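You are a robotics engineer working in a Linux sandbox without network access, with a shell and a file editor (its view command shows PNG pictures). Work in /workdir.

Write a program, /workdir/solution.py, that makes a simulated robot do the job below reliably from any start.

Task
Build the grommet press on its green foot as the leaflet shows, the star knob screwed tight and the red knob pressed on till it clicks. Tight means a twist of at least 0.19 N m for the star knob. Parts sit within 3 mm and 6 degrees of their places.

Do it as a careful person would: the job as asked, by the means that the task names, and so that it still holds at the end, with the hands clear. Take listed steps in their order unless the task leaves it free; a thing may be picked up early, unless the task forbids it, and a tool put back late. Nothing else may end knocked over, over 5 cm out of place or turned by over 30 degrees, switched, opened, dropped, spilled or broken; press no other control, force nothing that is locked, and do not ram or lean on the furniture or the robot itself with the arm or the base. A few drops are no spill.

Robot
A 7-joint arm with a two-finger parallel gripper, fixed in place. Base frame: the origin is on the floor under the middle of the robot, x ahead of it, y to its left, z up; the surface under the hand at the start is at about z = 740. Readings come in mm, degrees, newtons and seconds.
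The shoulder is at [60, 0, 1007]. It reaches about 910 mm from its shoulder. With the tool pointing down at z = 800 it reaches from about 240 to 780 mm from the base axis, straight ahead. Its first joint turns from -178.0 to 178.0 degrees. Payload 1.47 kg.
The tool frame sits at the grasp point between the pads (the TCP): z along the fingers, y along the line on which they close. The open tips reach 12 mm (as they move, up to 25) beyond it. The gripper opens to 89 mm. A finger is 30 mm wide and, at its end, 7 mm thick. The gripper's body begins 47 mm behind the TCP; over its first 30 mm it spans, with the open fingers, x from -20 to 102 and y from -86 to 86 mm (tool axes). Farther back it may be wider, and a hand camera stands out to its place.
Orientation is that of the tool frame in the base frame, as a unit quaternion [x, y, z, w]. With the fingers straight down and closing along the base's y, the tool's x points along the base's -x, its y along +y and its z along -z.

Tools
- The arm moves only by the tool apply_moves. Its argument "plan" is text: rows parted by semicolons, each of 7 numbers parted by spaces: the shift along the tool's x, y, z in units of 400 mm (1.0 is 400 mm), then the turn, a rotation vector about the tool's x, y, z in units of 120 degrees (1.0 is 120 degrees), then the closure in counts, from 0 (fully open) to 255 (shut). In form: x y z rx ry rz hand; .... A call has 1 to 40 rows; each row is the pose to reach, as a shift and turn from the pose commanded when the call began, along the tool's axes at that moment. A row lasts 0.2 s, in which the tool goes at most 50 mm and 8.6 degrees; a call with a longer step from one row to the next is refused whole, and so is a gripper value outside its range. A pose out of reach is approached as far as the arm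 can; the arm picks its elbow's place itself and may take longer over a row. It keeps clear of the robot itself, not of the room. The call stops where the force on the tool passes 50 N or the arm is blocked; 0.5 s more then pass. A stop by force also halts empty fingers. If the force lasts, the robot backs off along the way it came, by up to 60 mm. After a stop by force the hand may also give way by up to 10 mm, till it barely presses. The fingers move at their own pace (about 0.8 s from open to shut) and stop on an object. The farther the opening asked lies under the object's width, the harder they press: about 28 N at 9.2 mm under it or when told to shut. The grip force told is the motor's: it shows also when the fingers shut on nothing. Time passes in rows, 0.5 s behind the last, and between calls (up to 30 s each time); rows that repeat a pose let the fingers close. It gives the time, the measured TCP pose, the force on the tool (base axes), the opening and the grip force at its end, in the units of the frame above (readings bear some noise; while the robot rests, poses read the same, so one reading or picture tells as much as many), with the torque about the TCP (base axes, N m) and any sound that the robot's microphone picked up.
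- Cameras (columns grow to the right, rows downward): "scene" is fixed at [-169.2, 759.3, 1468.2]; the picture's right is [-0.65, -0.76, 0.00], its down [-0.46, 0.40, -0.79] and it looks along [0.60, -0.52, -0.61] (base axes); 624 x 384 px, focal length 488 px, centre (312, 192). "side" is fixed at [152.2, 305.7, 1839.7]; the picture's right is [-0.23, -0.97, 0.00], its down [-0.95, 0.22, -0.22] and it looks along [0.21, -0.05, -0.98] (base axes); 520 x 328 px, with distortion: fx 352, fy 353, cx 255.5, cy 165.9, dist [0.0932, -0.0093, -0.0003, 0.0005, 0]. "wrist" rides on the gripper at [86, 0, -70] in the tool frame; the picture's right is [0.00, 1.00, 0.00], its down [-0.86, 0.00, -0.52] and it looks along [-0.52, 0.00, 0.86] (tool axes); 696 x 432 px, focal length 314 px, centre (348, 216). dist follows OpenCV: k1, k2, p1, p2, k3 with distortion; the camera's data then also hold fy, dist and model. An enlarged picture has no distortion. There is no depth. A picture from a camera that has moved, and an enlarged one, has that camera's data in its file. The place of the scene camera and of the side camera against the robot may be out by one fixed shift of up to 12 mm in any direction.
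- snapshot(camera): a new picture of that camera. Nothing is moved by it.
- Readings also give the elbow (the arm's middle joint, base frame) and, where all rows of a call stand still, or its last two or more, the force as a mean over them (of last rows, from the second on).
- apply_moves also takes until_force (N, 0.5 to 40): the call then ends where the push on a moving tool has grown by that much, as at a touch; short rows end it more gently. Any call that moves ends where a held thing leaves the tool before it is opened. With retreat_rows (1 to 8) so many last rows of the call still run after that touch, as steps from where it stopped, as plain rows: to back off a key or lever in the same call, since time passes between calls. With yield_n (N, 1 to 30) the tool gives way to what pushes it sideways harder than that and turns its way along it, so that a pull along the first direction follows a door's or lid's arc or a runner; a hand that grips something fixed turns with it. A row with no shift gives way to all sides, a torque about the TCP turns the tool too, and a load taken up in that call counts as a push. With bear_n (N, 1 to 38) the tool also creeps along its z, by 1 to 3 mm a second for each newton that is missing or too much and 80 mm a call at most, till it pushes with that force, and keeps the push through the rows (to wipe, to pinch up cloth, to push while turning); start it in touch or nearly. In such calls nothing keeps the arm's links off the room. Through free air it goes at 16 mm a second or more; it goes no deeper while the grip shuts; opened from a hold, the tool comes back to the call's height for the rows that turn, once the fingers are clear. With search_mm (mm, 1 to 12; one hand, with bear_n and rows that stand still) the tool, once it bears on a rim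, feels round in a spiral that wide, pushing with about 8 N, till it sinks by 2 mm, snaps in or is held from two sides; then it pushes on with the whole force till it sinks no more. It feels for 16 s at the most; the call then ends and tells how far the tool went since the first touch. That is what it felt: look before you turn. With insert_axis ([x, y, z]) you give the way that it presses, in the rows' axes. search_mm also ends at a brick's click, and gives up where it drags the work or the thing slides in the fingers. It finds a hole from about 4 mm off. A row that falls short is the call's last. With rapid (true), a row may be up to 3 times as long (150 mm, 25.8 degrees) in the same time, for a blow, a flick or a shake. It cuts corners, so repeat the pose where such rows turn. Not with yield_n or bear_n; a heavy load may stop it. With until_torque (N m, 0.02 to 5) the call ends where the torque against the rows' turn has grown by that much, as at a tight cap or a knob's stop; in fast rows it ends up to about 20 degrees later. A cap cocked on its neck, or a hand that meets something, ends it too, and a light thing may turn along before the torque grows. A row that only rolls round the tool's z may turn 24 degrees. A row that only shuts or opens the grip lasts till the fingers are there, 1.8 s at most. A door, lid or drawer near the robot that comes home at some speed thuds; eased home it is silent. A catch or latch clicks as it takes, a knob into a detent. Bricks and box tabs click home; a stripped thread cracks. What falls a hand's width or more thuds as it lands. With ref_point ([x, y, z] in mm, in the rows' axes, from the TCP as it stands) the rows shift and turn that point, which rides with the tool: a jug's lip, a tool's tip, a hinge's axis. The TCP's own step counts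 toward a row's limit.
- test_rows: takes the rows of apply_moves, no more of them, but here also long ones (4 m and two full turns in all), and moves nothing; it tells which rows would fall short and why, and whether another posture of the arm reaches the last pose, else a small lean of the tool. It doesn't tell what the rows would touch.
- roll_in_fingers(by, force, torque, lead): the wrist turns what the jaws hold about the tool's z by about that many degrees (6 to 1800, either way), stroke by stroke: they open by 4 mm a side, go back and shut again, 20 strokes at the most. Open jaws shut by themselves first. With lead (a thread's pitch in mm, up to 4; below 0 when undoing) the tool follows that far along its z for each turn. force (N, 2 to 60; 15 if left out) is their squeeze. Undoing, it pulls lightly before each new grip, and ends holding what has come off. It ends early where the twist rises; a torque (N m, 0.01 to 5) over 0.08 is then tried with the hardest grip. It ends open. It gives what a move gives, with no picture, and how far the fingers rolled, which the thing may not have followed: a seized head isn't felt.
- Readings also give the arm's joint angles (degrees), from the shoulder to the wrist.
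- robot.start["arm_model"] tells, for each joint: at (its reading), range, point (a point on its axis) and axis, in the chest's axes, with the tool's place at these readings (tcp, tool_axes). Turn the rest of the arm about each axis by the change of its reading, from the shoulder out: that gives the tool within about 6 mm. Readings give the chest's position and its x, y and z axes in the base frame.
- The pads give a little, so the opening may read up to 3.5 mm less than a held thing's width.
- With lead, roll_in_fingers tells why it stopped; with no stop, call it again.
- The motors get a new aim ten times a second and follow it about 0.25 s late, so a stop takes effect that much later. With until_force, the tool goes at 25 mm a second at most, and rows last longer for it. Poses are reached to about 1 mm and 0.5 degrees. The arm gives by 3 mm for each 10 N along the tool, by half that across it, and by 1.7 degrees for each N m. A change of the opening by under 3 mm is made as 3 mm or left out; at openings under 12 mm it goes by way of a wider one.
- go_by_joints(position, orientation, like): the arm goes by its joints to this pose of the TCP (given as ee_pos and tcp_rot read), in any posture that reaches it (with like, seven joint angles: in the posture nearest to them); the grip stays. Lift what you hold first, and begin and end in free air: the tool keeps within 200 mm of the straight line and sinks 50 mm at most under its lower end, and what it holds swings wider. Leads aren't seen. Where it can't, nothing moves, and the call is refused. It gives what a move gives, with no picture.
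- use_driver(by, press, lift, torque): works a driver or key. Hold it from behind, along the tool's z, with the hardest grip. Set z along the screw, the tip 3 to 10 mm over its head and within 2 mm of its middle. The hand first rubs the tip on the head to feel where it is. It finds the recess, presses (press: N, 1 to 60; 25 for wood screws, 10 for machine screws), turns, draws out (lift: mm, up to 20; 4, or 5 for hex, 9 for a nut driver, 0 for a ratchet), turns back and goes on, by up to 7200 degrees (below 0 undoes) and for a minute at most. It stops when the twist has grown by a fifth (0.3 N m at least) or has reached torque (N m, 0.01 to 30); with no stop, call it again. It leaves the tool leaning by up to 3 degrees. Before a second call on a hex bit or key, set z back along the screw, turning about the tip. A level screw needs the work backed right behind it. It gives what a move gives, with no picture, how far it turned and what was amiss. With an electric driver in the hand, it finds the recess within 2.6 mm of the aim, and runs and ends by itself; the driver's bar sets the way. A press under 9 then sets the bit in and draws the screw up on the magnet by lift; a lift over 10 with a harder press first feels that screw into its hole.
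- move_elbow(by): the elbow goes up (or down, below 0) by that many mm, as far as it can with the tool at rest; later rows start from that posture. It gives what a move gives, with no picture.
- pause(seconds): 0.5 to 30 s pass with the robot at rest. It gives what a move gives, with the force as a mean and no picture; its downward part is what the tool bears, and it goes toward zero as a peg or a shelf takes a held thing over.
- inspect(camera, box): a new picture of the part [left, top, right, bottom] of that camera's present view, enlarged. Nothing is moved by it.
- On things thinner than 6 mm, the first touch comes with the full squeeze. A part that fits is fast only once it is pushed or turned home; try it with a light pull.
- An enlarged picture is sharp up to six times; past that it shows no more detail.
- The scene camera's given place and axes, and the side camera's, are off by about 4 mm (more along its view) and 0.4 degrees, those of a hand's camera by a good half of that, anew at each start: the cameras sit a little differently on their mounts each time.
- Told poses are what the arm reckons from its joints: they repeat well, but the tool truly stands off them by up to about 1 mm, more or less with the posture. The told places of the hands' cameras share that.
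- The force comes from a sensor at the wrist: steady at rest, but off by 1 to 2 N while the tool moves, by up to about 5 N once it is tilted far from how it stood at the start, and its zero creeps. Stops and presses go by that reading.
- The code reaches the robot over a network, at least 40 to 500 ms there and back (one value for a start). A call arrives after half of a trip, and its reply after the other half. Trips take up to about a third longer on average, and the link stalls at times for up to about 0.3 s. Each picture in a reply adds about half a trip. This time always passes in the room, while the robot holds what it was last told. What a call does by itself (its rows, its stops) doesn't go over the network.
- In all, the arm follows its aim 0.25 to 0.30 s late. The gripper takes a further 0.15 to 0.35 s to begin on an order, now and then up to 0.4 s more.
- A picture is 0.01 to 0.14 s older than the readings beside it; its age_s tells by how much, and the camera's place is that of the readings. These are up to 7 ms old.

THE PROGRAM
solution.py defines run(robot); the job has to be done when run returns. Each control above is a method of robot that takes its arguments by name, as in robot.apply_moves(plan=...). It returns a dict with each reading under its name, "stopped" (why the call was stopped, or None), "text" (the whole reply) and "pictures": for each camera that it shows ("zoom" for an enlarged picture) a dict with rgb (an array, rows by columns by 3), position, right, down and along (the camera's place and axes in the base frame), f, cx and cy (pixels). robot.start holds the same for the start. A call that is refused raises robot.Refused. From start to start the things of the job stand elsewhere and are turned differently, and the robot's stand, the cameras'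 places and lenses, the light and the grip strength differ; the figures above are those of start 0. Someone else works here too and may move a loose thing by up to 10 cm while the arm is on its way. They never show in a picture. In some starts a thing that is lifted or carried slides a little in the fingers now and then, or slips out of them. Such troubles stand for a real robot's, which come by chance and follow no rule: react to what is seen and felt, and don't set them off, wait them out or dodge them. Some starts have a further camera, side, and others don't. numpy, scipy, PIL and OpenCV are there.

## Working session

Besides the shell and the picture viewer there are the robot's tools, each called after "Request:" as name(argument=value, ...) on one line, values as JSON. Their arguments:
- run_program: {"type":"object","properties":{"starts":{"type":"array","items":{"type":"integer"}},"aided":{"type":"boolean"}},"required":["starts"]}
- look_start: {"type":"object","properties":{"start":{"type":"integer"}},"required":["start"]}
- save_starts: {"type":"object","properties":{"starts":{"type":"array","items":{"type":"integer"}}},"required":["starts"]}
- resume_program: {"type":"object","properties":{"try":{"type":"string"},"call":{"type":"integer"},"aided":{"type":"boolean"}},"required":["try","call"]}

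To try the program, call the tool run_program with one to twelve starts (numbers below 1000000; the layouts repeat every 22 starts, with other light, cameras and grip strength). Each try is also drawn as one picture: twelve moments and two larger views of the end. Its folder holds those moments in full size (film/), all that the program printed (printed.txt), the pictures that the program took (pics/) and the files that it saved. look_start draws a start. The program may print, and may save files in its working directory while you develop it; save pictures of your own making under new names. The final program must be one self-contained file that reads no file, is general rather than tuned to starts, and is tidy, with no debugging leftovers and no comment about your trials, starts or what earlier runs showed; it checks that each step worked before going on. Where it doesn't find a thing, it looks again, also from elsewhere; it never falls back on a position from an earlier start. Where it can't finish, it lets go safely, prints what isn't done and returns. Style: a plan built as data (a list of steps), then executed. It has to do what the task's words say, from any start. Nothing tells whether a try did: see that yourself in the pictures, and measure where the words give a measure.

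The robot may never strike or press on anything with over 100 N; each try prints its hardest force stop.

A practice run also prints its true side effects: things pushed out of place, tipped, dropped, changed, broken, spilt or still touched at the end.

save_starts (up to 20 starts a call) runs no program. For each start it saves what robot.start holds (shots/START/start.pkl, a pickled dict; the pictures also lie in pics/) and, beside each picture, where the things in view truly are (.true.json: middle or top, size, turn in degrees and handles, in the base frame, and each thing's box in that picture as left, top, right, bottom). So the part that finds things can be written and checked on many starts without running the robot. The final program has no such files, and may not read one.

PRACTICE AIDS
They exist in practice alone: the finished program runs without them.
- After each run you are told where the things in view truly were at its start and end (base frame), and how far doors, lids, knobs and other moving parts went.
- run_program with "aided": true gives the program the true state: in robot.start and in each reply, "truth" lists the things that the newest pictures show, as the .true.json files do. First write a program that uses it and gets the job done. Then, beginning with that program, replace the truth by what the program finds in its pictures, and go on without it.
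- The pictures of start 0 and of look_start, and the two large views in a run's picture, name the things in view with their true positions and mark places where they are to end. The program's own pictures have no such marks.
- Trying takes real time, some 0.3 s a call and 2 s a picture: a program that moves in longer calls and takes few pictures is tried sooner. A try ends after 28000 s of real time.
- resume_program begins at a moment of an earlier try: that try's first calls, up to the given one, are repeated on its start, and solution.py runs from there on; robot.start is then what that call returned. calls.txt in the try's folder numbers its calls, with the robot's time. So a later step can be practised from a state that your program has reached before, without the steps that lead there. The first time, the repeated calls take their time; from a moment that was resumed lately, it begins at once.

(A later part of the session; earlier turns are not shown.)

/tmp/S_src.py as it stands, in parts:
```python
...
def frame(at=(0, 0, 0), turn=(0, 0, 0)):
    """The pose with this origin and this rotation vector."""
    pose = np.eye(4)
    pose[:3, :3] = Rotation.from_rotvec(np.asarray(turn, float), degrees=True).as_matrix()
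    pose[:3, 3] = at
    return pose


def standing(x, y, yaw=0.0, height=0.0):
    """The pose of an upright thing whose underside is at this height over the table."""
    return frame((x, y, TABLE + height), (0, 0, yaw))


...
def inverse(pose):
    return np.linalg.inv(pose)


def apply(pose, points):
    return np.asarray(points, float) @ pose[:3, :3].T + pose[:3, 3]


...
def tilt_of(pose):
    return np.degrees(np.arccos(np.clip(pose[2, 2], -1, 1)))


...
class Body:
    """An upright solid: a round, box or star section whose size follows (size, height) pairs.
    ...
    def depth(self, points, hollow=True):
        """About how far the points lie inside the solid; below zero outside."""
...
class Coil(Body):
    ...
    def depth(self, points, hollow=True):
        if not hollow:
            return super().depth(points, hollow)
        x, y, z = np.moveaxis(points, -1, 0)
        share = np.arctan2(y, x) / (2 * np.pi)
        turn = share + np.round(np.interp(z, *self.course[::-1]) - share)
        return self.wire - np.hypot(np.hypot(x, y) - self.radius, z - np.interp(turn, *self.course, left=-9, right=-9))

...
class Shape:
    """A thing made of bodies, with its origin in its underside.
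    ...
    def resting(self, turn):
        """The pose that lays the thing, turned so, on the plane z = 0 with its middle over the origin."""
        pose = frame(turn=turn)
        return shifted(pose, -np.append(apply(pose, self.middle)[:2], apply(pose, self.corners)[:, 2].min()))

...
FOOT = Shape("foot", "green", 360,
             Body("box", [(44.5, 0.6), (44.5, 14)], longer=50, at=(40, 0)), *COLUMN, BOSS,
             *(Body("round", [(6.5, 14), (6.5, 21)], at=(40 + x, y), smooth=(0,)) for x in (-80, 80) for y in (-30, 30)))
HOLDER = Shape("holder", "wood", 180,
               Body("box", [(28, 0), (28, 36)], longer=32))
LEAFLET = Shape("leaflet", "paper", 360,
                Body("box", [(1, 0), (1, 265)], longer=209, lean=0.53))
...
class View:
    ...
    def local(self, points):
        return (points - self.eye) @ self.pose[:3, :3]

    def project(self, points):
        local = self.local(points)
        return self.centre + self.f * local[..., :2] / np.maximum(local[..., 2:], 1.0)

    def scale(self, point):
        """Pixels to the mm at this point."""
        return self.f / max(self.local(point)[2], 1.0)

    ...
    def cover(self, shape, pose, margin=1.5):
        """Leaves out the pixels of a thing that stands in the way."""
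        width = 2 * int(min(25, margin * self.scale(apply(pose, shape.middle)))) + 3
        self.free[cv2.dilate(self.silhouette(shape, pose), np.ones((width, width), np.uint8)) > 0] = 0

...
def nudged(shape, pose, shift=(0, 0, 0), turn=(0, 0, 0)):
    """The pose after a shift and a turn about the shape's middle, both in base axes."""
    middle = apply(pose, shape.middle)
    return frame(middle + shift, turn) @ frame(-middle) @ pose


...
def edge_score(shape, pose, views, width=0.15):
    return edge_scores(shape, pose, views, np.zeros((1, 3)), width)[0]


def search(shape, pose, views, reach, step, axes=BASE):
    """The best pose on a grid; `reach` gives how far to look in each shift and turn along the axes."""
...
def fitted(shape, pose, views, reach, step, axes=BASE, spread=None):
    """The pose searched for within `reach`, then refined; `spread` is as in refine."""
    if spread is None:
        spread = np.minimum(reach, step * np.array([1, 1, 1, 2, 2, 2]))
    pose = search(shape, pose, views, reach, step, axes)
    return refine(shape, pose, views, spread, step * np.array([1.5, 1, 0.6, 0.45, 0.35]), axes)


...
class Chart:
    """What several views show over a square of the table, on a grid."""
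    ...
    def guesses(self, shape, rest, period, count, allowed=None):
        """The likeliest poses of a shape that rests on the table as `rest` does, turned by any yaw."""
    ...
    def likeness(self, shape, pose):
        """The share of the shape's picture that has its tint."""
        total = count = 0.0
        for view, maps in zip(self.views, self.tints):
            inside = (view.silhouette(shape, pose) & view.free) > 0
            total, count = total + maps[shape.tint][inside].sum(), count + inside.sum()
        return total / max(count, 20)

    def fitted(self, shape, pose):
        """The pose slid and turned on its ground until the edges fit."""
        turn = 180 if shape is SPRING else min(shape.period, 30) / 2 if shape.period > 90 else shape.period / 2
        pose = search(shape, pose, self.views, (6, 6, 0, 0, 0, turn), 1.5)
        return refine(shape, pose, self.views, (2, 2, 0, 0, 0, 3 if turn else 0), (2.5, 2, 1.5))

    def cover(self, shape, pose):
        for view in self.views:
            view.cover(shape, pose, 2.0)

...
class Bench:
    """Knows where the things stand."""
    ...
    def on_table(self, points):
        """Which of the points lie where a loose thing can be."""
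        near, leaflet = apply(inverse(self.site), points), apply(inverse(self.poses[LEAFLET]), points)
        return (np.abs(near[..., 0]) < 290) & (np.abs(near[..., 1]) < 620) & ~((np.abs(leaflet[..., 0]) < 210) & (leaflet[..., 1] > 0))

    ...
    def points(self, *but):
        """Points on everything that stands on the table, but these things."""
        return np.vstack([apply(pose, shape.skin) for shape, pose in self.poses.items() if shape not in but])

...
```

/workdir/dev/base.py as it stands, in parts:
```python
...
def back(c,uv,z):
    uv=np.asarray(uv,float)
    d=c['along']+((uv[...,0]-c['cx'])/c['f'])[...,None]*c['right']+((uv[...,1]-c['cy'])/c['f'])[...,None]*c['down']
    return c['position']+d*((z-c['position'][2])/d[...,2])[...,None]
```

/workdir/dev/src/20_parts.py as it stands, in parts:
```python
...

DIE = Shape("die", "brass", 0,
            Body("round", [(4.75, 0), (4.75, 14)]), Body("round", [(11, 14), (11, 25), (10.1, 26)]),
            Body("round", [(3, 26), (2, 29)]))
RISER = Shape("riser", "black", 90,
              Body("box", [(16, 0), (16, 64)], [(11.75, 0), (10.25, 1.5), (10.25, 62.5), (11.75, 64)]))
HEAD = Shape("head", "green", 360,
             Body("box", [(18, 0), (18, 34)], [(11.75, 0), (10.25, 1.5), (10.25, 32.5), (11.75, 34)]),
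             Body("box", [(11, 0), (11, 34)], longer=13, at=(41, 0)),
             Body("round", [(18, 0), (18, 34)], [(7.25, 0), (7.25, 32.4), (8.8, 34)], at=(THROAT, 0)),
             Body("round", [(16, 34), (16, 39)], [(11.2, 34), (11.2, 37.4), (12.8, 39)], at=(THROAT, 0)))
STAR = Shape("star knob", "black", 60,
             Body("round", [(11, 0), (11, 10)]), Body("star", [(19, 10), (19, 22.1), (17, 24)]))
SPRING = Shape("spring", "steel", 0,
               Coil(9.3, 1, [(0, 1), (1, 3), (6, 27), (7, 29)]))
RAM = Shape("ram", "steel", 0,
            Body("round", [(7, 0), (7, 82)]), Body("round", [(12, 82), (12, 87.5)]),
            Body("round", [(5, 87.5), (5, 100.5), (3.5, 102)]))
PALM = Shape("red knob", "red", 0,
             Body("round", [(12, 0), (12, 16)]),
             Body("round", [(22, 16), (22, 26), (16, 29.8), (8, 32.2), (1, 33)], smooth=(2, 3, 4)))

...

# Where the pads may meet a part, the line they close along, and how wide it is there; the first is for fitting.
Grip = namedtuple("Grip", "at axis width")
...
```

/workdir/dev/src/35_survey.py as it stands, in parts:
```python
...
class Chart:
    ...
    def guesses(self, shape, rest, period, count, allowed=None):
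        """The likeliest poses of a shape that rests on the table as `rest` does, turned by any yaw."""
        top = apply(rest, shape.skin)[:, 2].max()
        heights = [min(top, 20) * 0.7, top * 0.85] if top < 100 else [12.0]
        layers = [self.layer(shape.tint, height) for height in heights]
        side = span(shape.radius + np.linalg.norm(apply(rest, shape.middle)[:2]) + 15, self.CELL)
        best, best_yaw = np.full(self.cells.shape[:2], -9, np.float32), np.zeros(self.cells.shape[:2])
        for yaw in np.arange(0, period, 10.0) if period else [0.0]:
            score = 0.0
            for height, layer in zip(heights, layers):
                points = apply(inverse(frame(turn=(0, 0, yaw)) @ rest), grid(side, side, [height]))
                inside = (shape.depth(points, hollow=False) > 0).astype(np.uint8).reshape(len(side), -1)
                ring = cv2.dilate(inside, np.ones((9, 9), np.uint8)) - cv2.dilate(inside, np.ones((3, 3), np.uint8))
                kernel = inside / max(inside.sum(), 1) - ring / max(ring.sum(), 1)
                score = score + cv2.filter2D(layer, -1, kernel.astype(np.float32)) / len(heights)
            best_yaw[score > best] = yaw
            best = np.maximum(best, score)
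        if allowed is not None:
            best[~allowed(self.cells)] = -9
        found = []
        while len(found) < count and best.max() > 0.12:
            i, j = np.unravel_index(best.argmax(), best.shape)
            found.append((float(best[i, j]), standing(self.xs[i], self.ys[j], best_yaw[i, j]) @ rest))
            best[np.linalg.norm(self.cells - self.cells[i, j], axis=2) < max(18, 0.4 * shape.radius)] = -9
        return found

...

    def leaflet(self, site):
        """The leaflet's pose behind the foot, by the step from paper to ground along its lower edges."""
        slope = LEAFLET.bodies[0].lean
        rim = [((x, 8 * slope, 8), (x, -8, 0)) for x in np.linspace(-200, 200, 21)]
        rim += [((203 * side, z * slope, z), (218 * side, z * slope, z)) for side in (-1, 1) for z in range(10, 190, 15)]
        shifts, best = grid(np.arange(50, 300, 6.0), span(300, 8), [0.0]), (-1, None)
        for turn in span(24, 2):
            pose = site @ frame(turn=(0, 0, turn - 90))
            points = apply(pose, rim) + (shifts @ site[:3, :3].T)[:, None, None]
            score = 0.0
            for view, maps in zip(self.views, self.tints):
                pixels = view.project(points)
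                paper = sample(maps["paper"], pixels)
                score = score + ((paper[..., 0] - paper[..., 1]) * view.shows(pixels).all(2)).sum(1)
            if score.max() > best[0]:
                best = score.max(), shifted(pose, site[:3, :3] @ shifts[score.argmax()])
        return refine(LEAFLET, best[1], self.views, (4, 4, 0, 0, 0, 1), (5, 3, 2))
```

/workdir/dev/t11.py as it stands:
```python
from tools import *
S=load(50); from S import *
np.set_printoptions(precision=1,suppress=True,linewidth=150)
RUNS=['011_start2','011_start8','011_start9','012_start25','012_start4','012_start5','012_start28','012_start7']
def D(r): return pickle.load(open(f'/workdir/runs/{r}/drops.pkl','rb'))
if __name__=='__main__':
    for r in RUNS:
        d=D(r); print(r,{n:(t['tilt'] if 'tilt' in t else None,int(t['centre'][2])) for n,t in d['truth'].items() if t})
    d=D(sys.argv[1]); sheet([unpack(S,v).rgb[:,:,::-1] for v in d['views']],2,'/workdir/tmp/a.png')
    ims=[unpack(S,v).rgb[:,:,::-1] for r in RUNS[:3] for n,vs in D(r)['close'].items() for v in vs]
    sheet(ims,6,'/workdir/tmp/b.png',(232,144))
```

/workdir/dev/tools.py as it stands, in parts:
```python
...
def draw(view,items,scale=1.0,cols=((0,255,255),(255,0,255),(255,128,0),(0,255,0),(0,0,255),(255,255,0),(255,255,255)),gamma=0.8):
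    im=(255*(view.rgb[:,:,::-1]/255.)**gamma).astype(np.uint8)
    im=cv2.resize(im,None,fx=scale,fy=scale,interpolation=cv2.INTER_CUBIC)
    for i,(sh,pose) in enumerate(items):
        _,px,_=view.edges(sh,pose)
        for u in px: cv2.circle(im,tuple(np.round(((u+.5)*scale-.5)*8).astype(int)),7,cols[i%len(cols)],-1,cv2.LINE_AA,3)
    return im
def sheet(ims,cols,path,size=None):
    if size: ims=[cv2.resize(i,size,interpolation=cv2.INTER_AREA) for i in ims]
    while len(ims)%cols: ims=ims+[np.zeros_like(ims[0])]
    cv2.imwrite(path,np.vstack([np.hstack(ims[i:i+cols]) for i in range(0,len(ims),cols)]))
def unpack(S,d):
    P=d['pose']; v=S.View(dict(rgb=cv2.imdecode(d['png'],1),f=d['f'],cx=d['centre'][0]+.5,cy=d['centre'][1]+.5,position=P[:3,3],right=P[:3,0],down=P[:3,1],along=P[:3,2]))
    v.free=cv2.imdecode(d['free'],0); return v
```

View /workdir/tmp/a.png

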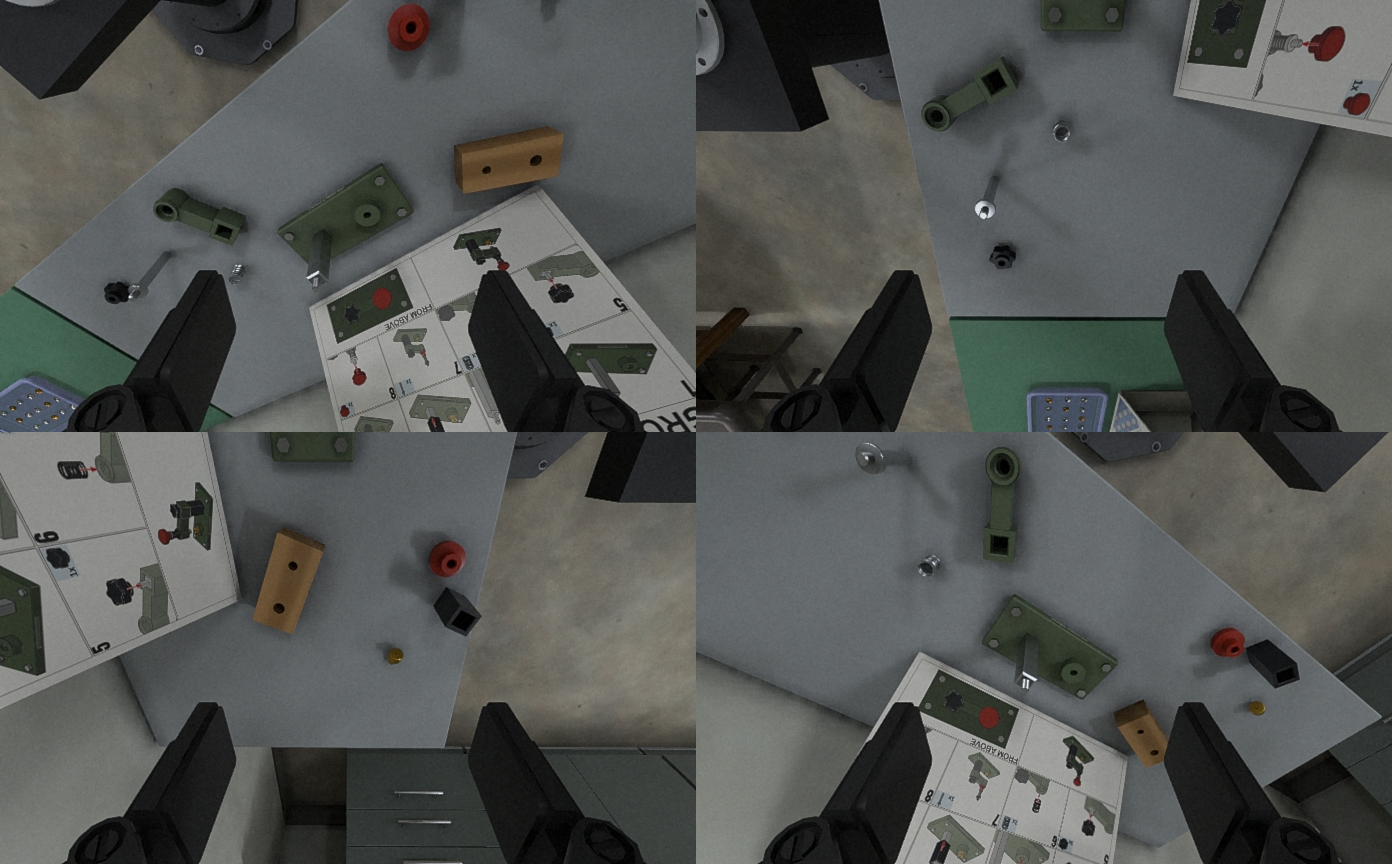

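View /workdir/tmp/b.png

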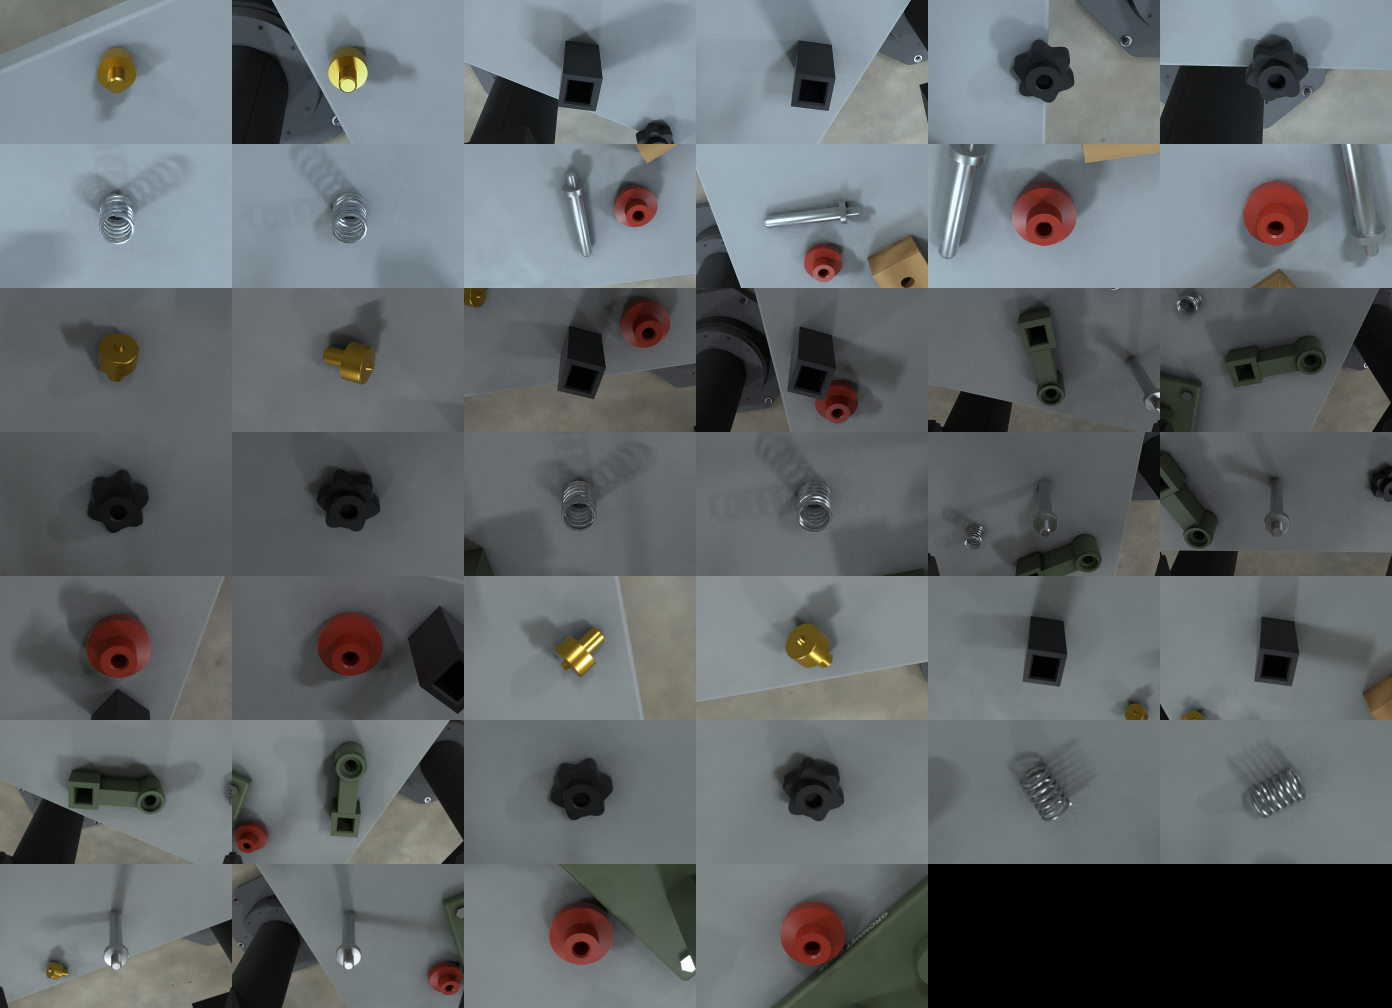

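```bash
cd /workdir/dev; python3 - <<'EOF'
p='src/20_parts.py'; s=open(p).read()
s=s.replace('''Body("round", [(11, 0), (11, 10)]), Body("star"''','''Body("round", [(11, 0), (11, 10)], [(5.5, 0)]), Body("star"''')
s=s.replace('''Body("round", [(12, 0), (12, 16)]),
''','''Body("round", [(12, 0), (12, 16)], [(6.5, 0), (5.2, 1.3)]),
''')
s=s.replace('''# Where the pads may meet''','''# The ways in which a part can come to rest, as turns from upright; the later, the farther from it.
RESTS = {DIE: [(0, tilt, 0) for tilt in (0, 65, 90, 159, 180)],
         RISER: [(0, 0, 0), (0, 90, 0)],
         HEAD: [(0, 0, 0), (0, -90, 0), (90, 0, 0), (-90, 0, 0), (0, 183.5, 0)],
         STAR: [(tilt, 0, 0) for tilt in (0, 50, 90, 180)],
         SPRING: [(0, 0, 0), (0, 90, 0)],
         RAM: [(0, 0, 0), (0, 86.5, 0)],
         PALM: [(0, tilt, 0) for tilt in (0, 58, 90, 180)]}

# Where the pads may meet''')
open(p,'w').write(s)
EOF
cat > t12.py <<'EOF'
from t11 import *
import time
P={s.name:s for s in RESTS}
def yaw_range(shape,pose):
    if 5<tilt_of(pose)<175 or shape is SPRING: return 180
    return shape.period/2
def settle(shape,views,at,ground=0):
    found=[]
    step=max(1.5,shape.radius/22)
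    for turn in RESTS[shape]:
        rest=standing(*at[:2],0,ground)@shape.resting(turn)
        pose=search(shape,rest,views,(10,10,0,0,0,yaw_range(shape,rest)),step)
        t=yaw_range(shape,rest)
        spins=range(0,360,45) if shape is SPRING else [0]
        ps=[fitted(shape,pose@frame(turn=(0,0,a)),views,(2.5,2.5,0,0,0,min(t,6)),0.7,spread=(1,1,0.4,1,1,min(t,4))) for a in spins]
        sc=[edge_score(shape,p,views,0.25) for p in ps]
        found.append((max(sc),ps[int(np.argmax(sc))]))
    return found
if __name__=='__main__':
  rng=np.random.default_rng(0); ims=[]
  for r in RUNS:
    d=D(r)
    for n,vs in d['close'].items():
        if len(sys.argv)>1 and n.split()[0] not in sys.argv[1:]: continue
        shape=P[n]; views=[unpack(S,v) for v in vs]; t=d['truth'][n]; t0=time.time()
        f=settle(shape,views,np.array(t['centre'])+rng.uniform(-5,5,3))
        ch=Chart(views,t['centre'],30)
        sc,p=max(f,key=lambda x:x[0])
        print(r,n,'true',t.get('tilt'),'got %.0f'%tilt_of(p),'err',apply(p,shape.middle)-t['centre'],' '.join('%.2f/%.2f'%(s,ch.likeness(shape,q)) for s,q in f),'%.1fs'%(time.time()-t0),flush=True)
        ims+=[draw(v,[(shape,p)]) for v in views]
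  sheet(ims[:24],4,'/workdir/tmp/a.png',(348,216))
EOF
(python3 t12.py die riser star > /tmp/o1.txt &  python3 t12.py head spring ram red > /tmp/o2.txt; wait); cat /tmp/o1.txt /tmp/o2.txt | sort -k2,2 -s
```

```text
011_start2 die true 180 got 180 err [ 0.8 -0.2  0.7] 0.46/0.51 0.42/0.47 0.34/0.53 0.47/0.58 0.77/0.57 1.2s
011_start8 die true 65 got 65 err [-0.5 -0.5  0.1] 0.24/0.60 0.65/0.79 0.27/0.62 0.32/0.78 0.37/0.76 1.1s
011_start9 die true 65 got 65 err [-0.1 -0.1  0.3] 0.31/0.56 0.68/0.71 0.34/0.50 0.44/0.70 0.34/0.66 1.3s
012_start25 die true 65 got 65 err [-0.4  0.5  0.1] 0.25/0.25 0.69/0.78 0.43/0.39 0.37/0.71 0.36/0.70 1.4s
012_start4 die true 65 got 65 err [0.4 0.  0.3] 0.30/0.50 0.60/0.74 0.38/0.51 0.35/0.57 0.29/0.57 1.4s
012_start5 die true 180 got 180 err [-0.2 -0.2 -0.5] 0.39/0.63 0.36/0.69 0.31/0.69 0.45/0.77 0.72/0.76 1.2s
012_start28 die true 91 got 90 err [-0.6 -0.7 -0. ] 0.29/0.55 0.38/0.72 0.76/0.72 0.36/0.59 0.34/0.66 1.3s
012_start7 die true 159 got 159 err [ 0.1 -0.2  0.3] 0.34/0.64 0.35/0.70 0.30/0.71 0.81/0.81 0.46/0.80 1.3s
011_start8 head true 0 got 0 err [-0.9  0.   1. ] 0.69/0.88 0.22/0.46 0.38/0.80 0.34/0.80 0.56/0.86 9.6s
011_start9 head true 0 got 0 err [ 0.9 -1.   0.6] 0.74/0.84 0.34/0.35 0.43/0.76 0.36/0.73 0.62/0.81 10.4s
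012_start25 head true 0 got 1 err [-0.7  1.2  0.6] 0.73/0.82 0.35/0.36 0.39/0.70 0.46/0.75 0.61/0.81 10.4s
012_start4 head true 90 got 90 err [ 0.3  0.9 -0.1] 0.23/0.78 0.22/0.35 0.67/0.80 0.51/0.78 0.27/0.81 10.6s
012_start5 head true 0 got 0 err [-0.2 -0.3  0.6] 0.72/0.93 0.23/0.43 0.35/0.84 0.37/0.84 0.59/0.90 10.7s
012_start28 head true 0 got 0 err [ 0.9 -0.7  0.5] 0.76/0.64 0.27/0.23 0.45/0.58 0.42/0.58 0.63/0.63 10.1s
012_start7 head true 0 got 0 err [ 0.3 -0.7  0.5] 0.74/0.85 0.27/0.39 0.40/0.77 0.32/0.73 0.60/0.83 10.1s
011_start2 ram true 86 got 86 err [1.  0.2 0.2] 0.24/0.18 0.55/0.38 0.9s
011_start8 ram true 0 got 0 err [-0.6  0.   0.3] 0.61/0.17 0.15/0.06 1.0s
011_start9 ram true 0 got 0 err [ 0.7 -0.1 -0.2] 0.76/0.21 0.20/0.04 0.9s
012_start25 ram true 0 got 0 err [-0.2  0.4  0.2] 0.67/0.14 0.19/0.01 1.0s
012_start4 ram true 0 got 0 err [0.7 1.1 0. ] 0.71/0.25 0.18/0.02 1.1s
012_start5 ram true 0 got 0 err [ 0.1 -0.5  0.2] 0.67/0.15 0.23/0.07 0.9s
012_start28 ram true 86 got 86 err [ 0.9 -0.   0.1] 0.25/0.03 0.56/0.35 0.8s
012_start7 ram true 86 got 86 err [ 0.1 -0.5  0. ] 0.14/0.12 0.54/0.34 0.8s
011_start2 red knob true 180 got 180 err [0.4 0.  0.6] 0.36/0.68 0.40/0.80 0.28/0.62 0.83/0.80 1.2s
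011_start8 red knob true 180 got 179 err [-1.1 -0.1  0.5] 0.33/0.77 0.36/0.81 0.26/0.75 0.74/0.88 1.4s
011_start9 red knob true 180 got 180 err [ 0.2 -0.5  0.3] 0.39/0.68 0.44/0.73 0.32/0.64 0.81/0.74 1.4s
012_start25 red knob true 180 got 180 err [-0.2  0.6  0.4] 0.38/0.65 0.38/0.67 0.29/0.62 0.80/0.70 1.5s
012_start4 red knob true 0 got 58 err [10.2 -3.6  2.8] 0.08/0.00 0.09/0.00 0.09/0.00 0.08/0.00 1.4s
012_start5 red knob true 180 got 179 err [-0.1 -0.1  0.3] 0.34/0.66 0.41/0.74 0.30/0.75 0.74/0.81 1.4s
012_start28 red knob true 180 got 180 err [ 0.6 -0.   0.1] 0.38/0.59 0.36/0.68 0.32/0.63 0.82/0.74 1.2s
011_start2 riser true 0 got 0 err [ 0.7 -0.   0.3] 0.89/0.94 0.46/0.67 1.0s
011_start8 riser true 0 got 0 err [-1.6 -0.5  0.3] 0.85/0.77 0.34/0.56 1.0s
011_start9 riser true 0 got 0 err [-0.1 -0.3  0. ] 0.89/0.87 0.35/0.63 1.0s
012_start25 riser true 90 got 90 err [ 0.3 -0.3 -0.1] 0.29/0.76 0.84/0.94 1.2s
012_start4 riser true 0 got 0 err [0.1 0.7 0.1] 0.83/0.91 0.38/0.67 1.2s
012_start5 riser true 90 got 90 err [-0.3 -0.7  0.1] 0.20/0.83 0.73/0.97 1.1s
012_start28 riser true 0 got 0 err [ 0.3 -0.6 -0. ] 0.83/0.66 0.38/0.60 1.0s
012_start7 riser true 90 got 90 err [-0.3 -0.3  0.2] 0.16/0.56 0.88/0.92 1.1s
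011_start2 spring true 0 got 0 err [ 0.2 -0.1  0. ] 0.72/0.62 0.39/0.48 1.8s
011_start8 spring true 180 got 0 err [-1.4  0.6 -0.1] 0.64/0.55 0.34/0.43 1.9s
011_start9 spring true 90 got 90 err [-0.2 -0.9  0. ] 0.37/0.33 0.67/0.42 1.8s
012_start25 spring true 90 got 90 err [ 0.4 -0.4  0.1] 0.42/0.40 0.66/0.44 1.9s
012_start4 spring true 90 got 90 err [ 0.4 -0.   0.2] 0.29/0.30 0.55/0.45 1.9s
012_start5 spring true 90 got 90 err [-0.  -1.1  0.5] 0.42/0.42 0.67/0.46 1.8s
012_start28 spring true 90 got 90 err [-0.4  0.1  0.1] 0.43/0.45 0.71/0.48 1.8s
012_start7 spring true 180 got 0 err [ 0.6 -0.7 -0.1] 0.67/0.60 0.38/0.46 1.8s
011_start2 star knob true 180 got 180 err [ 0.6 -0.2  0.1] 0.38/0.83 0.35/0.83 0.30/0.75 0.58/0.91 1.9s
011_start8 star knob true 180 got 180 err [-0.5  0.7  0.2] 0.38/0.82 0.27/0.83 0.31/0.83 0.55/0.92 2.1s
011_start9 star knob true 180 got 180 err [ 0.2 -0.7 -0. ] 0.41/0.84 0.33/0.81 0.31/0.84 0.57/0.93 2.1s
012_start25 star knob true 180 got 180 err [-0.   0.1  0.2] 0.40/0.80 0.33/0.83 0.27/0.74 0.55/0.90 2.3s
012_start4 star knob true 50 got 50 err [-0.1  0.6  0.2] 0.28/0.17 0.48/0.17 0.27/0.27 0.23/0.10 2.2s
012_start5 star knob true 0 got 0 err [-0.2 -1.3 -0. ] 0.56/0.90 0.30/0.87 0.28/0.90 0.28/0.90 2.1s
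012_start28 star knob true 180 got 180 err [ 0.4 -0.6 -0.2] 0.38/0.72 0.32/0.72 0.25/0.78 0.54/0.82 2.1s
012_start7 star knob true 180 got 180 err [ 0.  -0.5 -0. ] 0.40/0.84 0.32/0.81 0.28/0.75 0.56/0.93 2.1s
```

```bash
cd /workdir/dev; cat > t13.py <<'EOF'
from t11 import *
d=D('012_start4'); print(d['truth']['red knob'],d['truth']['star knob'])
sheet([unpack(S,v).rgb[:,:,::-1] for v in d['close']['red knob']+d['close']['star knob']+d['views']],4,'/workdir/tmp/a.png',(348,216))
EOF
python3 t13.py
cat > t14.py <<'EOF'
from t12 import *
class B(Bench):
    def __init__(s,d): s.d=d; s.poses={}
    @property
    def site(s): return s.d['site']
for r in RUNS[int(sys.argv[1])::2]:
    d=D(r); b=B(d); b.poses[LEAFLET]=d['poses']['leaflet']
    for n,shape in P.items():
        t=d['truth'][n]
        if t['centre'][2]<700: continue
        t0=time.time()
        views=[unpack(S,v) for v in d['views']]
        ch=Chart(views,d['site'][:3,3],620)
        for s in (FOOT,HOLDER)+((LEAFLET,) if shape.tint=='steel' else ()): ch.cover(s,d['poses'][s.name])
        for m,o in P.items():
            if m!=n and d['truth'][m]['centre'][2]>700:
                c=np.array(d['truth'][m]['centre']); 
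                for v in views:
                    cv2.circle(v.free,tuple(int(x) for x in v.project(c)),int(min(o.radius,40)*v.scale(c)),0,-1)
        out=[]
        for turn in RESTS[shape]:
            rest=shape.resting(turn); per=2*yaw_range(shape,rest)
            for sc,g in ch.guesses(shape,rest,0 if shape.radius<35 and turn==(0,0,0) else min(per,180),3,b.on_table):
                y=yaw_range(shape,rest)
                ps=[search(shape,nudged(shape,g,turn=(0,0,a)),views,(6,6,0,0,0,y if shape.radius<45 else min(y,10)),2) for a in ((0,180) if shape.radius>45 and y else (0,))]
                e=[edge_score(shape,p,views,0.8) for p in ps]; p=ps[int(np.argmax(e))]
                out.append((sc+max(e),sc,max(e),np.linalg.norm(apply(p,shape.middle)[:2]-t['centre'][:2]),tilt_of(p)))
        out.sort(reverse=True); good=[o for o in out if o[3]<10]; bad=[o for o in out if o[3]>30]
        f=lambda o:'%.2f+%.2f d%.0f t%.0f'%o[0][1:] if o else '-'
        print(r,n,t.get('tilt'),'| top',f(out),'| good',f(good),'| bad',f(bad),'%.1fs'%(time.time()-t0),flush=True)
EOF
(python3 t14.py 0 > /tmp/o1.txt &  python3 t14.py 1 > /tmp/o2.txt; wait); cat /tmp/o1.txt /tmp/o2.txt | sort -k2,2 -s
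```

```text
{'name': 'palm knob', 'centre': [459.0, 447.0, 756.0], 'size': [44.0, 44.0, 33.0], 'yaw': 94.0, 'tilt': 0, 'foot_top_z': [740.0, 773.0]} {'name': 'star knob', 'centre': [512.0, 419.0, 756.0], 'size': [42.0, 36.0, 24.0], 'yaw': -114.0, 'tilt': 50, 'foot_top_z': [735.0, 778.0]}
011_start2 die 180 | top 0.79+0.76 d1 t180 | good 0.79+0.76 d1 t180 | bad - 2.5s
011_start9 die 65 | top 0.63+0.59 d3 t159 | good 0.63+0.59 d3 t159 | bad - 2.1s
012_start4 die 65 | top 0.78+0.61 d5 t65 | good 0.78+0.61 d5 t65 | bad - 2.2s
012_start28 die 91 | top 0.58+0.55 d6 t65 | good 0.58+0.55 d6 t65 | bad - 2.0s
011_start8 die 65 | top 0.81+0.60 d6 t90 | good 0.81+0.60 d6 t90 | bad 0.12+0.35 d31 t65 2.3s
012_start25 die 65 | top 0.76+0.60 d1 t65 | good 0.76+0.60 d1 t65 | bad - 2.1s
012_start5 die 180 | top 0.47+0.69 d1 t180 | good 0.47+0.69 d1 t180 | bad - 2.5s
012_start7 die 159 | top 0.85+0.66 d3 t159 | good 0.85+0.66 d3 t159 | bad - 2.0s
011_start9 head 0 | top 0.79+0.72 d0 t0 | good 0.79+0.72 d0 t0 | bad 0.73+0.32 d38 t90 10.8s
012_start4 head 90 | top 0.77+0.60 d2 t90 | good 0.77+0.60 d2 t90 | bad 0.74+0.35 d37 t90 10.7s
012_start28 head 0 | top 0.83+0.70 d2 t0 | good 0.83+0.70 d2 t0 | bad 0.75+0.34 d34 t90 10.3s
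011_start8 head 0 | top 0.74+0.68 d1 t0 | good 0.74+0.68 d1 t0 | bad 0.63+0.34 d40 t90 11.3s
012_start25 head 0 | top 0.82+0.71 d1 t0 | good 0.82+0.71 d1 t0 | bad 0.74+0.34 d36 t90 10.5s
012_start5 head 0 | top 0.68+0.71 d1 t0 | good 0.68+0.71 d1 t0 | bad 0.57+0.32 d37 t90 10.3s
012_start7 head 0 | top 0.65+0.72 d1 t0 | good 0.65+0.72 d1 t0 | bad 0.64+0.33 d564 t90 10.1s
011_start2 ram 86 | top 0.57+0.28 d301 t86 | good - | bad 0.57+0.28 d301 t86 1.1s
011_start9 ram 0 | top 0.63+0.38 d540 t86 | good - | bad 0.63+0.38 d540 t86 1.0s
012_start4 ram 0 | top 0.79+0.10 d470 t0 | good - | bad 0.79+0.10 d470 t0 1.0s
012_start28 ram 86 | top 0.66+0.41 d863 t86 | good - | bad 0.66+0.41 d863 t86 0.9s
011_start8 ram 0 | top 0.62+0.35 d906 t86 | good - | bad 0.62+0.35 d906 t86 1.0s
012_start25 ram 0 | top 0.58+0.34 d331 t86 | good - | bad 0.58+0.34 d331 t86 1.0s
012_start5 ram 0 | top 0.63+0.39 d774 t86 | good - | bad 0.63+0.39 d774 t86 1.0s
012_start7 ram 86 | top 0.63+0.42 d921 t86 | good - | bad 0.63+0.42 d921 t86 0.9s
011_start2 red knob 180 | top 0.71+0.83 d1 t180 | good 0.71+0.83 d1 t180 | bad - 3.1s
011_start9 red knob 180 | top 0.73+0.80 d2 t180 | good 0.73+0.80 d2 t180 | bad - 2.9s
012_start4 red knob 0 | top 0.23+0.34 d638 t58 | good - | bad 0.23+0.34 d638 t58 2.1s
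012_start28 red knob 180 | top 0.72+0.80 d0 t180 | good 0.72+0.80 d0 t180 | bad - 2.9s
011_start8 red knob 180 | top 0.72+0.75 d1 t180 | good 0.72+0.75 d1 t180 | bad - 3.0s
012_start25 red knob 180 | top 0.72+0.81 d1 t180 | good 0.72+0.81 d1 t180 | bad - 3.1s
012_start5 red knob 180 | top 0.73+0.80 d1 t180 | good 0.73+0.80 d1 t180 | bad - 2.7s
011_start2 riser 0 | top 0.77+0.84 d1 t0 | good 0.77+0.84 d1 t0 | bad 0.50+0.40 d773 t90 2.5s
011_start9 riser 0 | top 0.71+0.77 d1 t0 | good 0.71+0.77 d1 t0 | bad 0.48+0.42 d307 t90 2.5s
012_start4 riser 0 | top 0.62+0.74 d2 t0 | good 0.62+0.74 d2 t0 | bad 0.36+0.33 d846 t0 2.6s
012_start28 riser 0 | top 0.64+0.81 d1 t0 | good 0.64+0.81 d1 t0 | bad 0.53+0.42 d560 t90 2.2s
011_start8 riser 0 | top 0.63+0.83 d2 t0 | good 0.63+0.83 d2 t0 | bad 0.52+0.38 d409 t90 2.3s
012_start25 riser 90 | top 0.84+0.77 d1 t90 | good 0.84+0.77 d1 t90 | bad 0.41+0.35 d456 t0 2.5s
012_start5 riser 90 | top 0.56+0.65 d3 t90 | good 0.56+0.65 d3 t90 | bad 0.49+0.43 d828 t90 2.5s
012_start7 riser 90 | top 0.55+0.48 d18 t90 | good - | bad 0.55+0.44 d962 t90 2.2s
011_start2 spring 0 | top 0.84+0.60 d1 t0 | good 0.84+0.60 d1 t0 | bad 0.57+0.49 d556 t0 1.8s
011_start9 spring 90 | top 0.78+0.43 d6 t90 | good 0.78+0.43 d6 t90 | bad 0.69+0.31 d848 t90 1.8s
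012_start4 spring 90 | top 0.85+0.41 d9 t90 | good 0.85+0.41 d9 t90 | bad 0.65+0.28 d527 t90 1.7s
012_start28 spring 90 | top 0.69+0.38 d5 t90 | good 0.69+0.38 d5 t90 | bad 0.71+0.30 d817 t90 1.6s
011_start8 spring 180 | top 0.74+0.44 d2 t0 | good 0.74+0.44 d2 t0 | bad 0.70+0.30 d758 t90 1.7s
012_start25 spring 90 | top 0.72+0.48 d1 t90 | good 0.72+0.48 d1 t90 | bad 0.66+0.33 d624 t90 1.7s
012_start5 spring 90 | top 0.81+0.44 d4 t90 | good 0.81+0.44 d4 t90 | bad 0.69+0.29 d657 t90 1.7s
012_start7 spring 180 | top 0.80+0.54 d1 t0 | good 0.80+0.54 d1 t0 | bad 0.56+0.51 d220 t0 1.7s
011_start2 star knob 180 | top 0.78+0.65 d6 t0 | good 0.78+0.65 d6 t0 | bad 0.52+0.37 d898 t0 3.7s
011_start9 star knob 180 | top 0.75+0.65 d7 t0 | good 0.75+0.65 d7 t0 | bad 0.50+0.35 d963 t0 3.5s
012_start4 star knob 50 | top 0.63+0.64 d1 t50 | good 0.63+0.64 d1 t50 | bad 0.36+0.36 d363 t0 3.9s
012_start28 star knob 180 | top 0.76+0.76 d1 t180 | good 0.76+0.76 d1 t180 | bad 0.45+0.47 d706 t50 3.7s
011_start8 star knob 180 | top 0.72+0.64 d7 t0 | good 0.72+0.64 d7 t0 | bad 0.48+0.39 d995 t50 3.6s
012_start25 star knob 180 | top 0.86+0.58 d1 t0 | good 0.86+0.58 d1 t0 | bad 0.45+0.43 d500 t90 3.9s
012_start5 star knob 0 | top 0.83+0.74 d1 t0 | good 0.83+0.74 d1 t0 | bad 0.58+0.58 d152 t90 3.6s
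012_start7 star knob 180 | top 0.77+0.78 d1 t180 | good 0.77+0.78 d1 t180 | bad 0.51+0.47 d701 t50 3.7s
```

View /workdir/tmp/a.png

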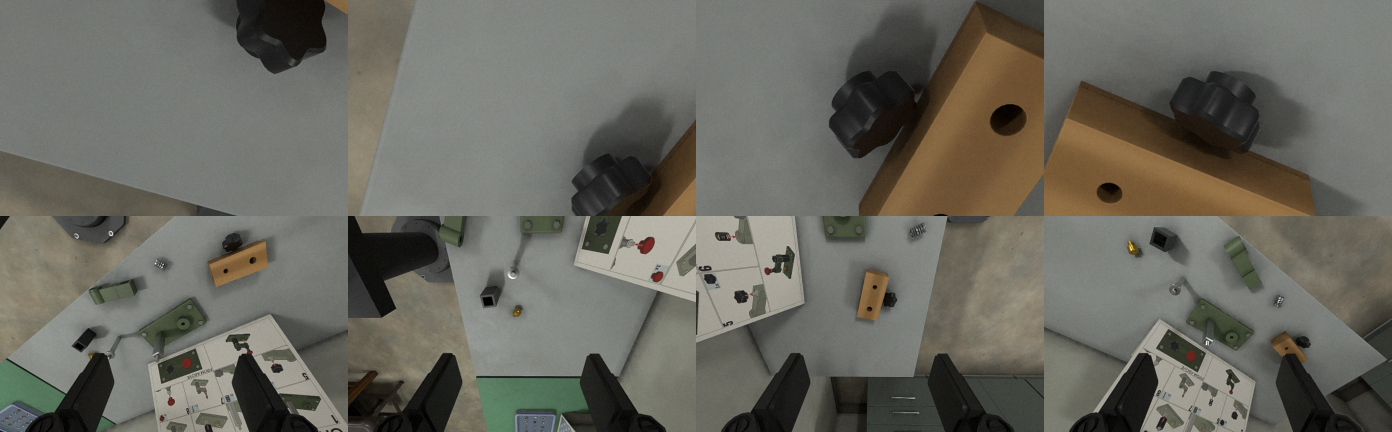

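```bash
cd /workdir/dev; python3 - <<'EOF'
p='src/35_survey.py'; s=open(p).read()
s=s.replace("heights = [min(top, 20) * 0.7, top * 0.85] if top < 100 else [12.0]","heights = [12.0] if shape is FOOT else [min(top, 20) * 0.7, top * 0.85]")
s=s.replace('''    def leaflet(self, site):''','''    def confine(self, shape, pose):
        """Leaves out all pixels but those of this thing."""
        for view in self.views:
            ahead = apply(pose, shape.skin)
            pixels = view.project(ahead[view.local(ahead)[:, 2] > 50])
            mask = np.zeros_like(view.free)
            view.free &= cv2.fillConvexPoly(mask, cv2.convexHull(np.round(pixels).astype(np.int32)), 1)

    def leaflet(self, site):''')
open(p,'w').write(s)
p='src/20_parts.py'; s=open(p).read()
s=s.replace('''
DIE = Shape(''','''# The table top, in the frame under the foot's middle whose x points to the foot's back.
TOP = Shape("table", "grey", 360,
            Body("box", [(548, -1), (548, 0)], longer=-290, at=(48, 0)))

DIE = Shape(''')
open(p,'w').write(s)
s=open('t14.py').read()
s=s.replace("        out=[]\n","        if shape.tint=='steel': ch.confine(TOP,d['site'])\n        out=[]\n").replace("        if t['centre'][2]<700","        if shape.tint!='steel' or t['centre'][2]<700")
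s=s.replace("class B(Bench):","class B(Bench):\n    def on_table(s,pts): return Bench.on_table(s,pts)&(TOP.depth(apply(inverse(s.site),pts)*[1,1,0]-[0,0,.5])>0)")
s+='''
sheet([cv2.addWeighted(v.rgb[:,:,::-1]*v.free[...,None],1,np.dstack([m['steel']*0,m['steel']*0,m['steel']*v.free*255]).astype(np.uint8),.7,0) for v,m in zip(views,ch.tints)],2,'/workdir/tmp/a%s.png'%sys.argv[1])
'''
open('t14.py','w').write(s)
EOF
(python3 t14.py 0 > /tmp/o1.txt &  python3 t14.py 1 > /tmp/o2.txt; wait); cat /tmp/o1.txt /tmp/o2.txt | sort -k2,2 -s
```

```text
Traceback (most recent call last):
  File "/workdir/dev/t14.py", line 1, in <module>
    from t12 import *
  File "/workdir/dev/t12.py", line 1, in <module>
    from t11 import *
  File "/workdir/dev/t11.py", line 2, in <module>
    S=load(50); from S import *
  File "/workdir/dev/tools.py", line 5, in load
    exec(compile(src,'/tmp/S_src.py','exec'),m.__dict__); return m
    ~~~~^^^^^^^^^^^^^^^^^^^^^^^^^^^^^^^^^^^^^^^^^^^^^^^^
  File "/tmp/S_src.py", line 258, in <module>
    TOP = Shape("table", "grey", 360,
  File "/tmp/S_src.py", line 204, in __init__
    self.skin = np.vstack([body.skin(max(4.0, self.radius / 35)) for body in bodies])
                           ~~~~~~~~~^^^^^^^^^^^^^^^^^^^^^^^^^^^^
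  File "/tmp/S_src.py", line 136, in skin
    found = [self.outline(size, z, 4 * int(2 * (size + self.longer) / step + 2))[0] for size, z in rings]
             ~~~~~~~~~~~~^^^^^^^^^^^^^^^^^^^^^^^^^^^^^^^^^^^^^^^^^^^^^^^^^^^^^^^
  File "/tmp/S_src.py", line 121, in outline
    return points.reshape(-1, 3), np.repeat(unit(sides), count // 4, 0)
                                  ~~~~~~~~~^^^^^^^^^^^^^^^^^^^^^^^^^^^^
ValueError: negative dimensions are not allowed
Traceback (most recent call last):
  File "/workdir/dev/t14.py", line 1, in <module>
    from t12 import *
  File "/workdir/dev/t12.py", line 1, in <module>
    from t11 import *
  File "/workdir/dev/t11.py", line 2, in <module>
    S=load(50); from S import *
  File "/workdir/dev/tools.py", line 5, in load
    exec(compile(src,'/tmp/S_src.py','exec'),m.__dict__); return m
    ~~~~^^^^^^^^^^^^^^^^^^^^^^^^^^^^^^^^^^^^^^^^^^^^^^^^
  File "/tmp/S_src.py", line 258, in <module>
    TOP = Shape("table", "grey", 360,
  File "/tmp/S_src.py", line 204, in __init__
    self.skin = np.vstack([body.skin(max(4.0, self.radius / 35)) for body in bodies])
                           ~~~~~~~~~^^^^^^^^^^^^^^^^^^^^^^^^^^^^
  File "/tmp/S_src.py", line 136, in skin
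    found = [self.outline(size, z, 4 * int(2 * (size + self.longer) / step + 2))[0] for size, z in rings]
             ~~~~~~~~~~~~^^^^^^^^^^^^^^^^^^^^^^^^^^^^^^^^^^^^^^^^^^^^^^^^^^^^^^^
  File "/tmp/S_src.py", line 121, in outline
    return points.reshape(-1, 3), np.repeat(unit(sides), count // 4, 0)
                                  ~~~~~~~~~^^^^^^^^^^^^^^^^^^^^^^^^^^^^
ValueError: negative dimensions are not allowed
```

View /workdir/tmp/a1.png

```text
The path /workdir/tmp/a1.png does not exist. Please provide a valid path.
```

```bash
cd /workdir/dev; python3 - <<'EOF'
p='src/35_survey.py'; s=open(p).read()
a=s.index('    def confine'); b=s.index('    def leaflet')
s=s[:a]+'''    def confine(self, points):
        """Leaves out the pixels that lie outside the outline of these points."""
        for view in self.views:
            pixels = np.round(view.project(points[view.local(points)[:, 2] > 50])).astype(np.int32)
            view.free &= cv2.fillConvexPoly(np.zeros_like(view.free), cv2.convexHull(pixels), 1)

'''+s[b:]
open(p,'w').write(s)
p='src/20_parts.py'; s=open(p).read()
a=s.index("# The table top"); b=s.index('DIE = Shape(')
s=s[:a]+s[b:]
open(p,'w').write(s)
s=open('t14.py').read()
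s=s.replace("ch.confine(TOP,d['site'])","ch.confine(ch.cells[b.on_table(ch.cells)][::7])")
s=s.replace("(TOP.depth(apply(inverse(s.site),pts)*[1,1,0]-[0,0,.5])>0)","(np.abs(apply(inverse(s.site),pts)[...,:2]-[48,0])<[258,548]).all(-1)")
open('t14.py','w').write(s)
EOF
(python3 t14.py 0 > /tmp/o1.txt &  python3 t14.py 1 > /tmp/o2.txt; wait); cat /tmp/o1.txt /tmp/o2.txt | sort -k2,2 -s
```

```text
011_start2 ram 86 | top 0.54+0.50 d1 t86 | good 0.54+0.50 d1 t86 | bad 0.46+0.26 d573 t86 1.2s
011_start9 ram 0 | top 0.33+0.61 d1 t0 | good 0.33+0.61 d1 t0 | bad 0.53+0.26 d217 t86 1.2s
012_start4 ram 0 | top 0.34+0.60 d1 t0 | good 0.34+0.60 d1 t0 | bad 0.39+0.41 d390 t86 1.2s
012_start28 ram 86 | top 0.57+0.49 d2 t86 | good 0.57+0.49 d2 t86 | bad 0.46+0.37 d58 t86 1.2s
011_start8 ram 0 | top 0.40+0.61 d1 t0 | good 0.40+0.61 d1 t0 | bad 0.44+0.24 d515 t86 1.1s
012_start25 ram 0 | top 0.34+0.62 d0 t0 | good 0.34+0.62 d0 t0 | bad 0.41+0.26 d507 t86 1.1s
012_start5 ram 0 | top 0.30+0.58 d0 t0 | good 0.30+0.58 d0 t0 | bad 0.47+0.26 d222 t86 1.1s
012_start7 ram 86 | top 0.59+0.35 d9 t86 | good 0.59+0.35 d9 t86 | bad 0.43+0.32 d67 t86 1.1s
011_start2 spring 0 | top 0.84+0.60 d1 t0 | good 0.84+0.60 d1 t0 | bad 0.57+0.49 d556 t0 1.8s
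011_start9 spring 90 | top 0.78+0.43 d6 t90 | good 0.78+0.43 d6 t90 | bad 0.34+0.58 d265 t90 1.9s
012_start4 spring 90 | top 0.85+0.41 d9 t90 | good 0.85+0.41 d9 t90 | bad 0.41+0.47 d368 t0 1.9s
012_start28 spring 90 | top 0.69+0.38 d5 t90 | good 0.69+0.38 d5 t90 | bad 0.52+0.51 d101 t0 1.9s
011_start8 spring 180 | top 0.74+0.44 d2 t0 | good 0.74+0.44 d2 t0 | bad 0.45+0.39 d200 t90 1.8s
012_start25 spring 90 | top 0.72+0.48 d1 t90 | good 0.72+0.48 d1 t90 | bad 0.29+0.47 d190 t90 1.7s
012_start5 spring 90 | top 0.81+0.44 d4 t90 | good 0.81+0.44 d4 t90 | bad 0.41+0.45 d198 t90 1.7s
012_start7 spring 180 | top 0.80+0.54 d1 t0 | good 0.80+0.54 d1 t0 | bad 0.56+0.51 d220 t0 1.7s
```

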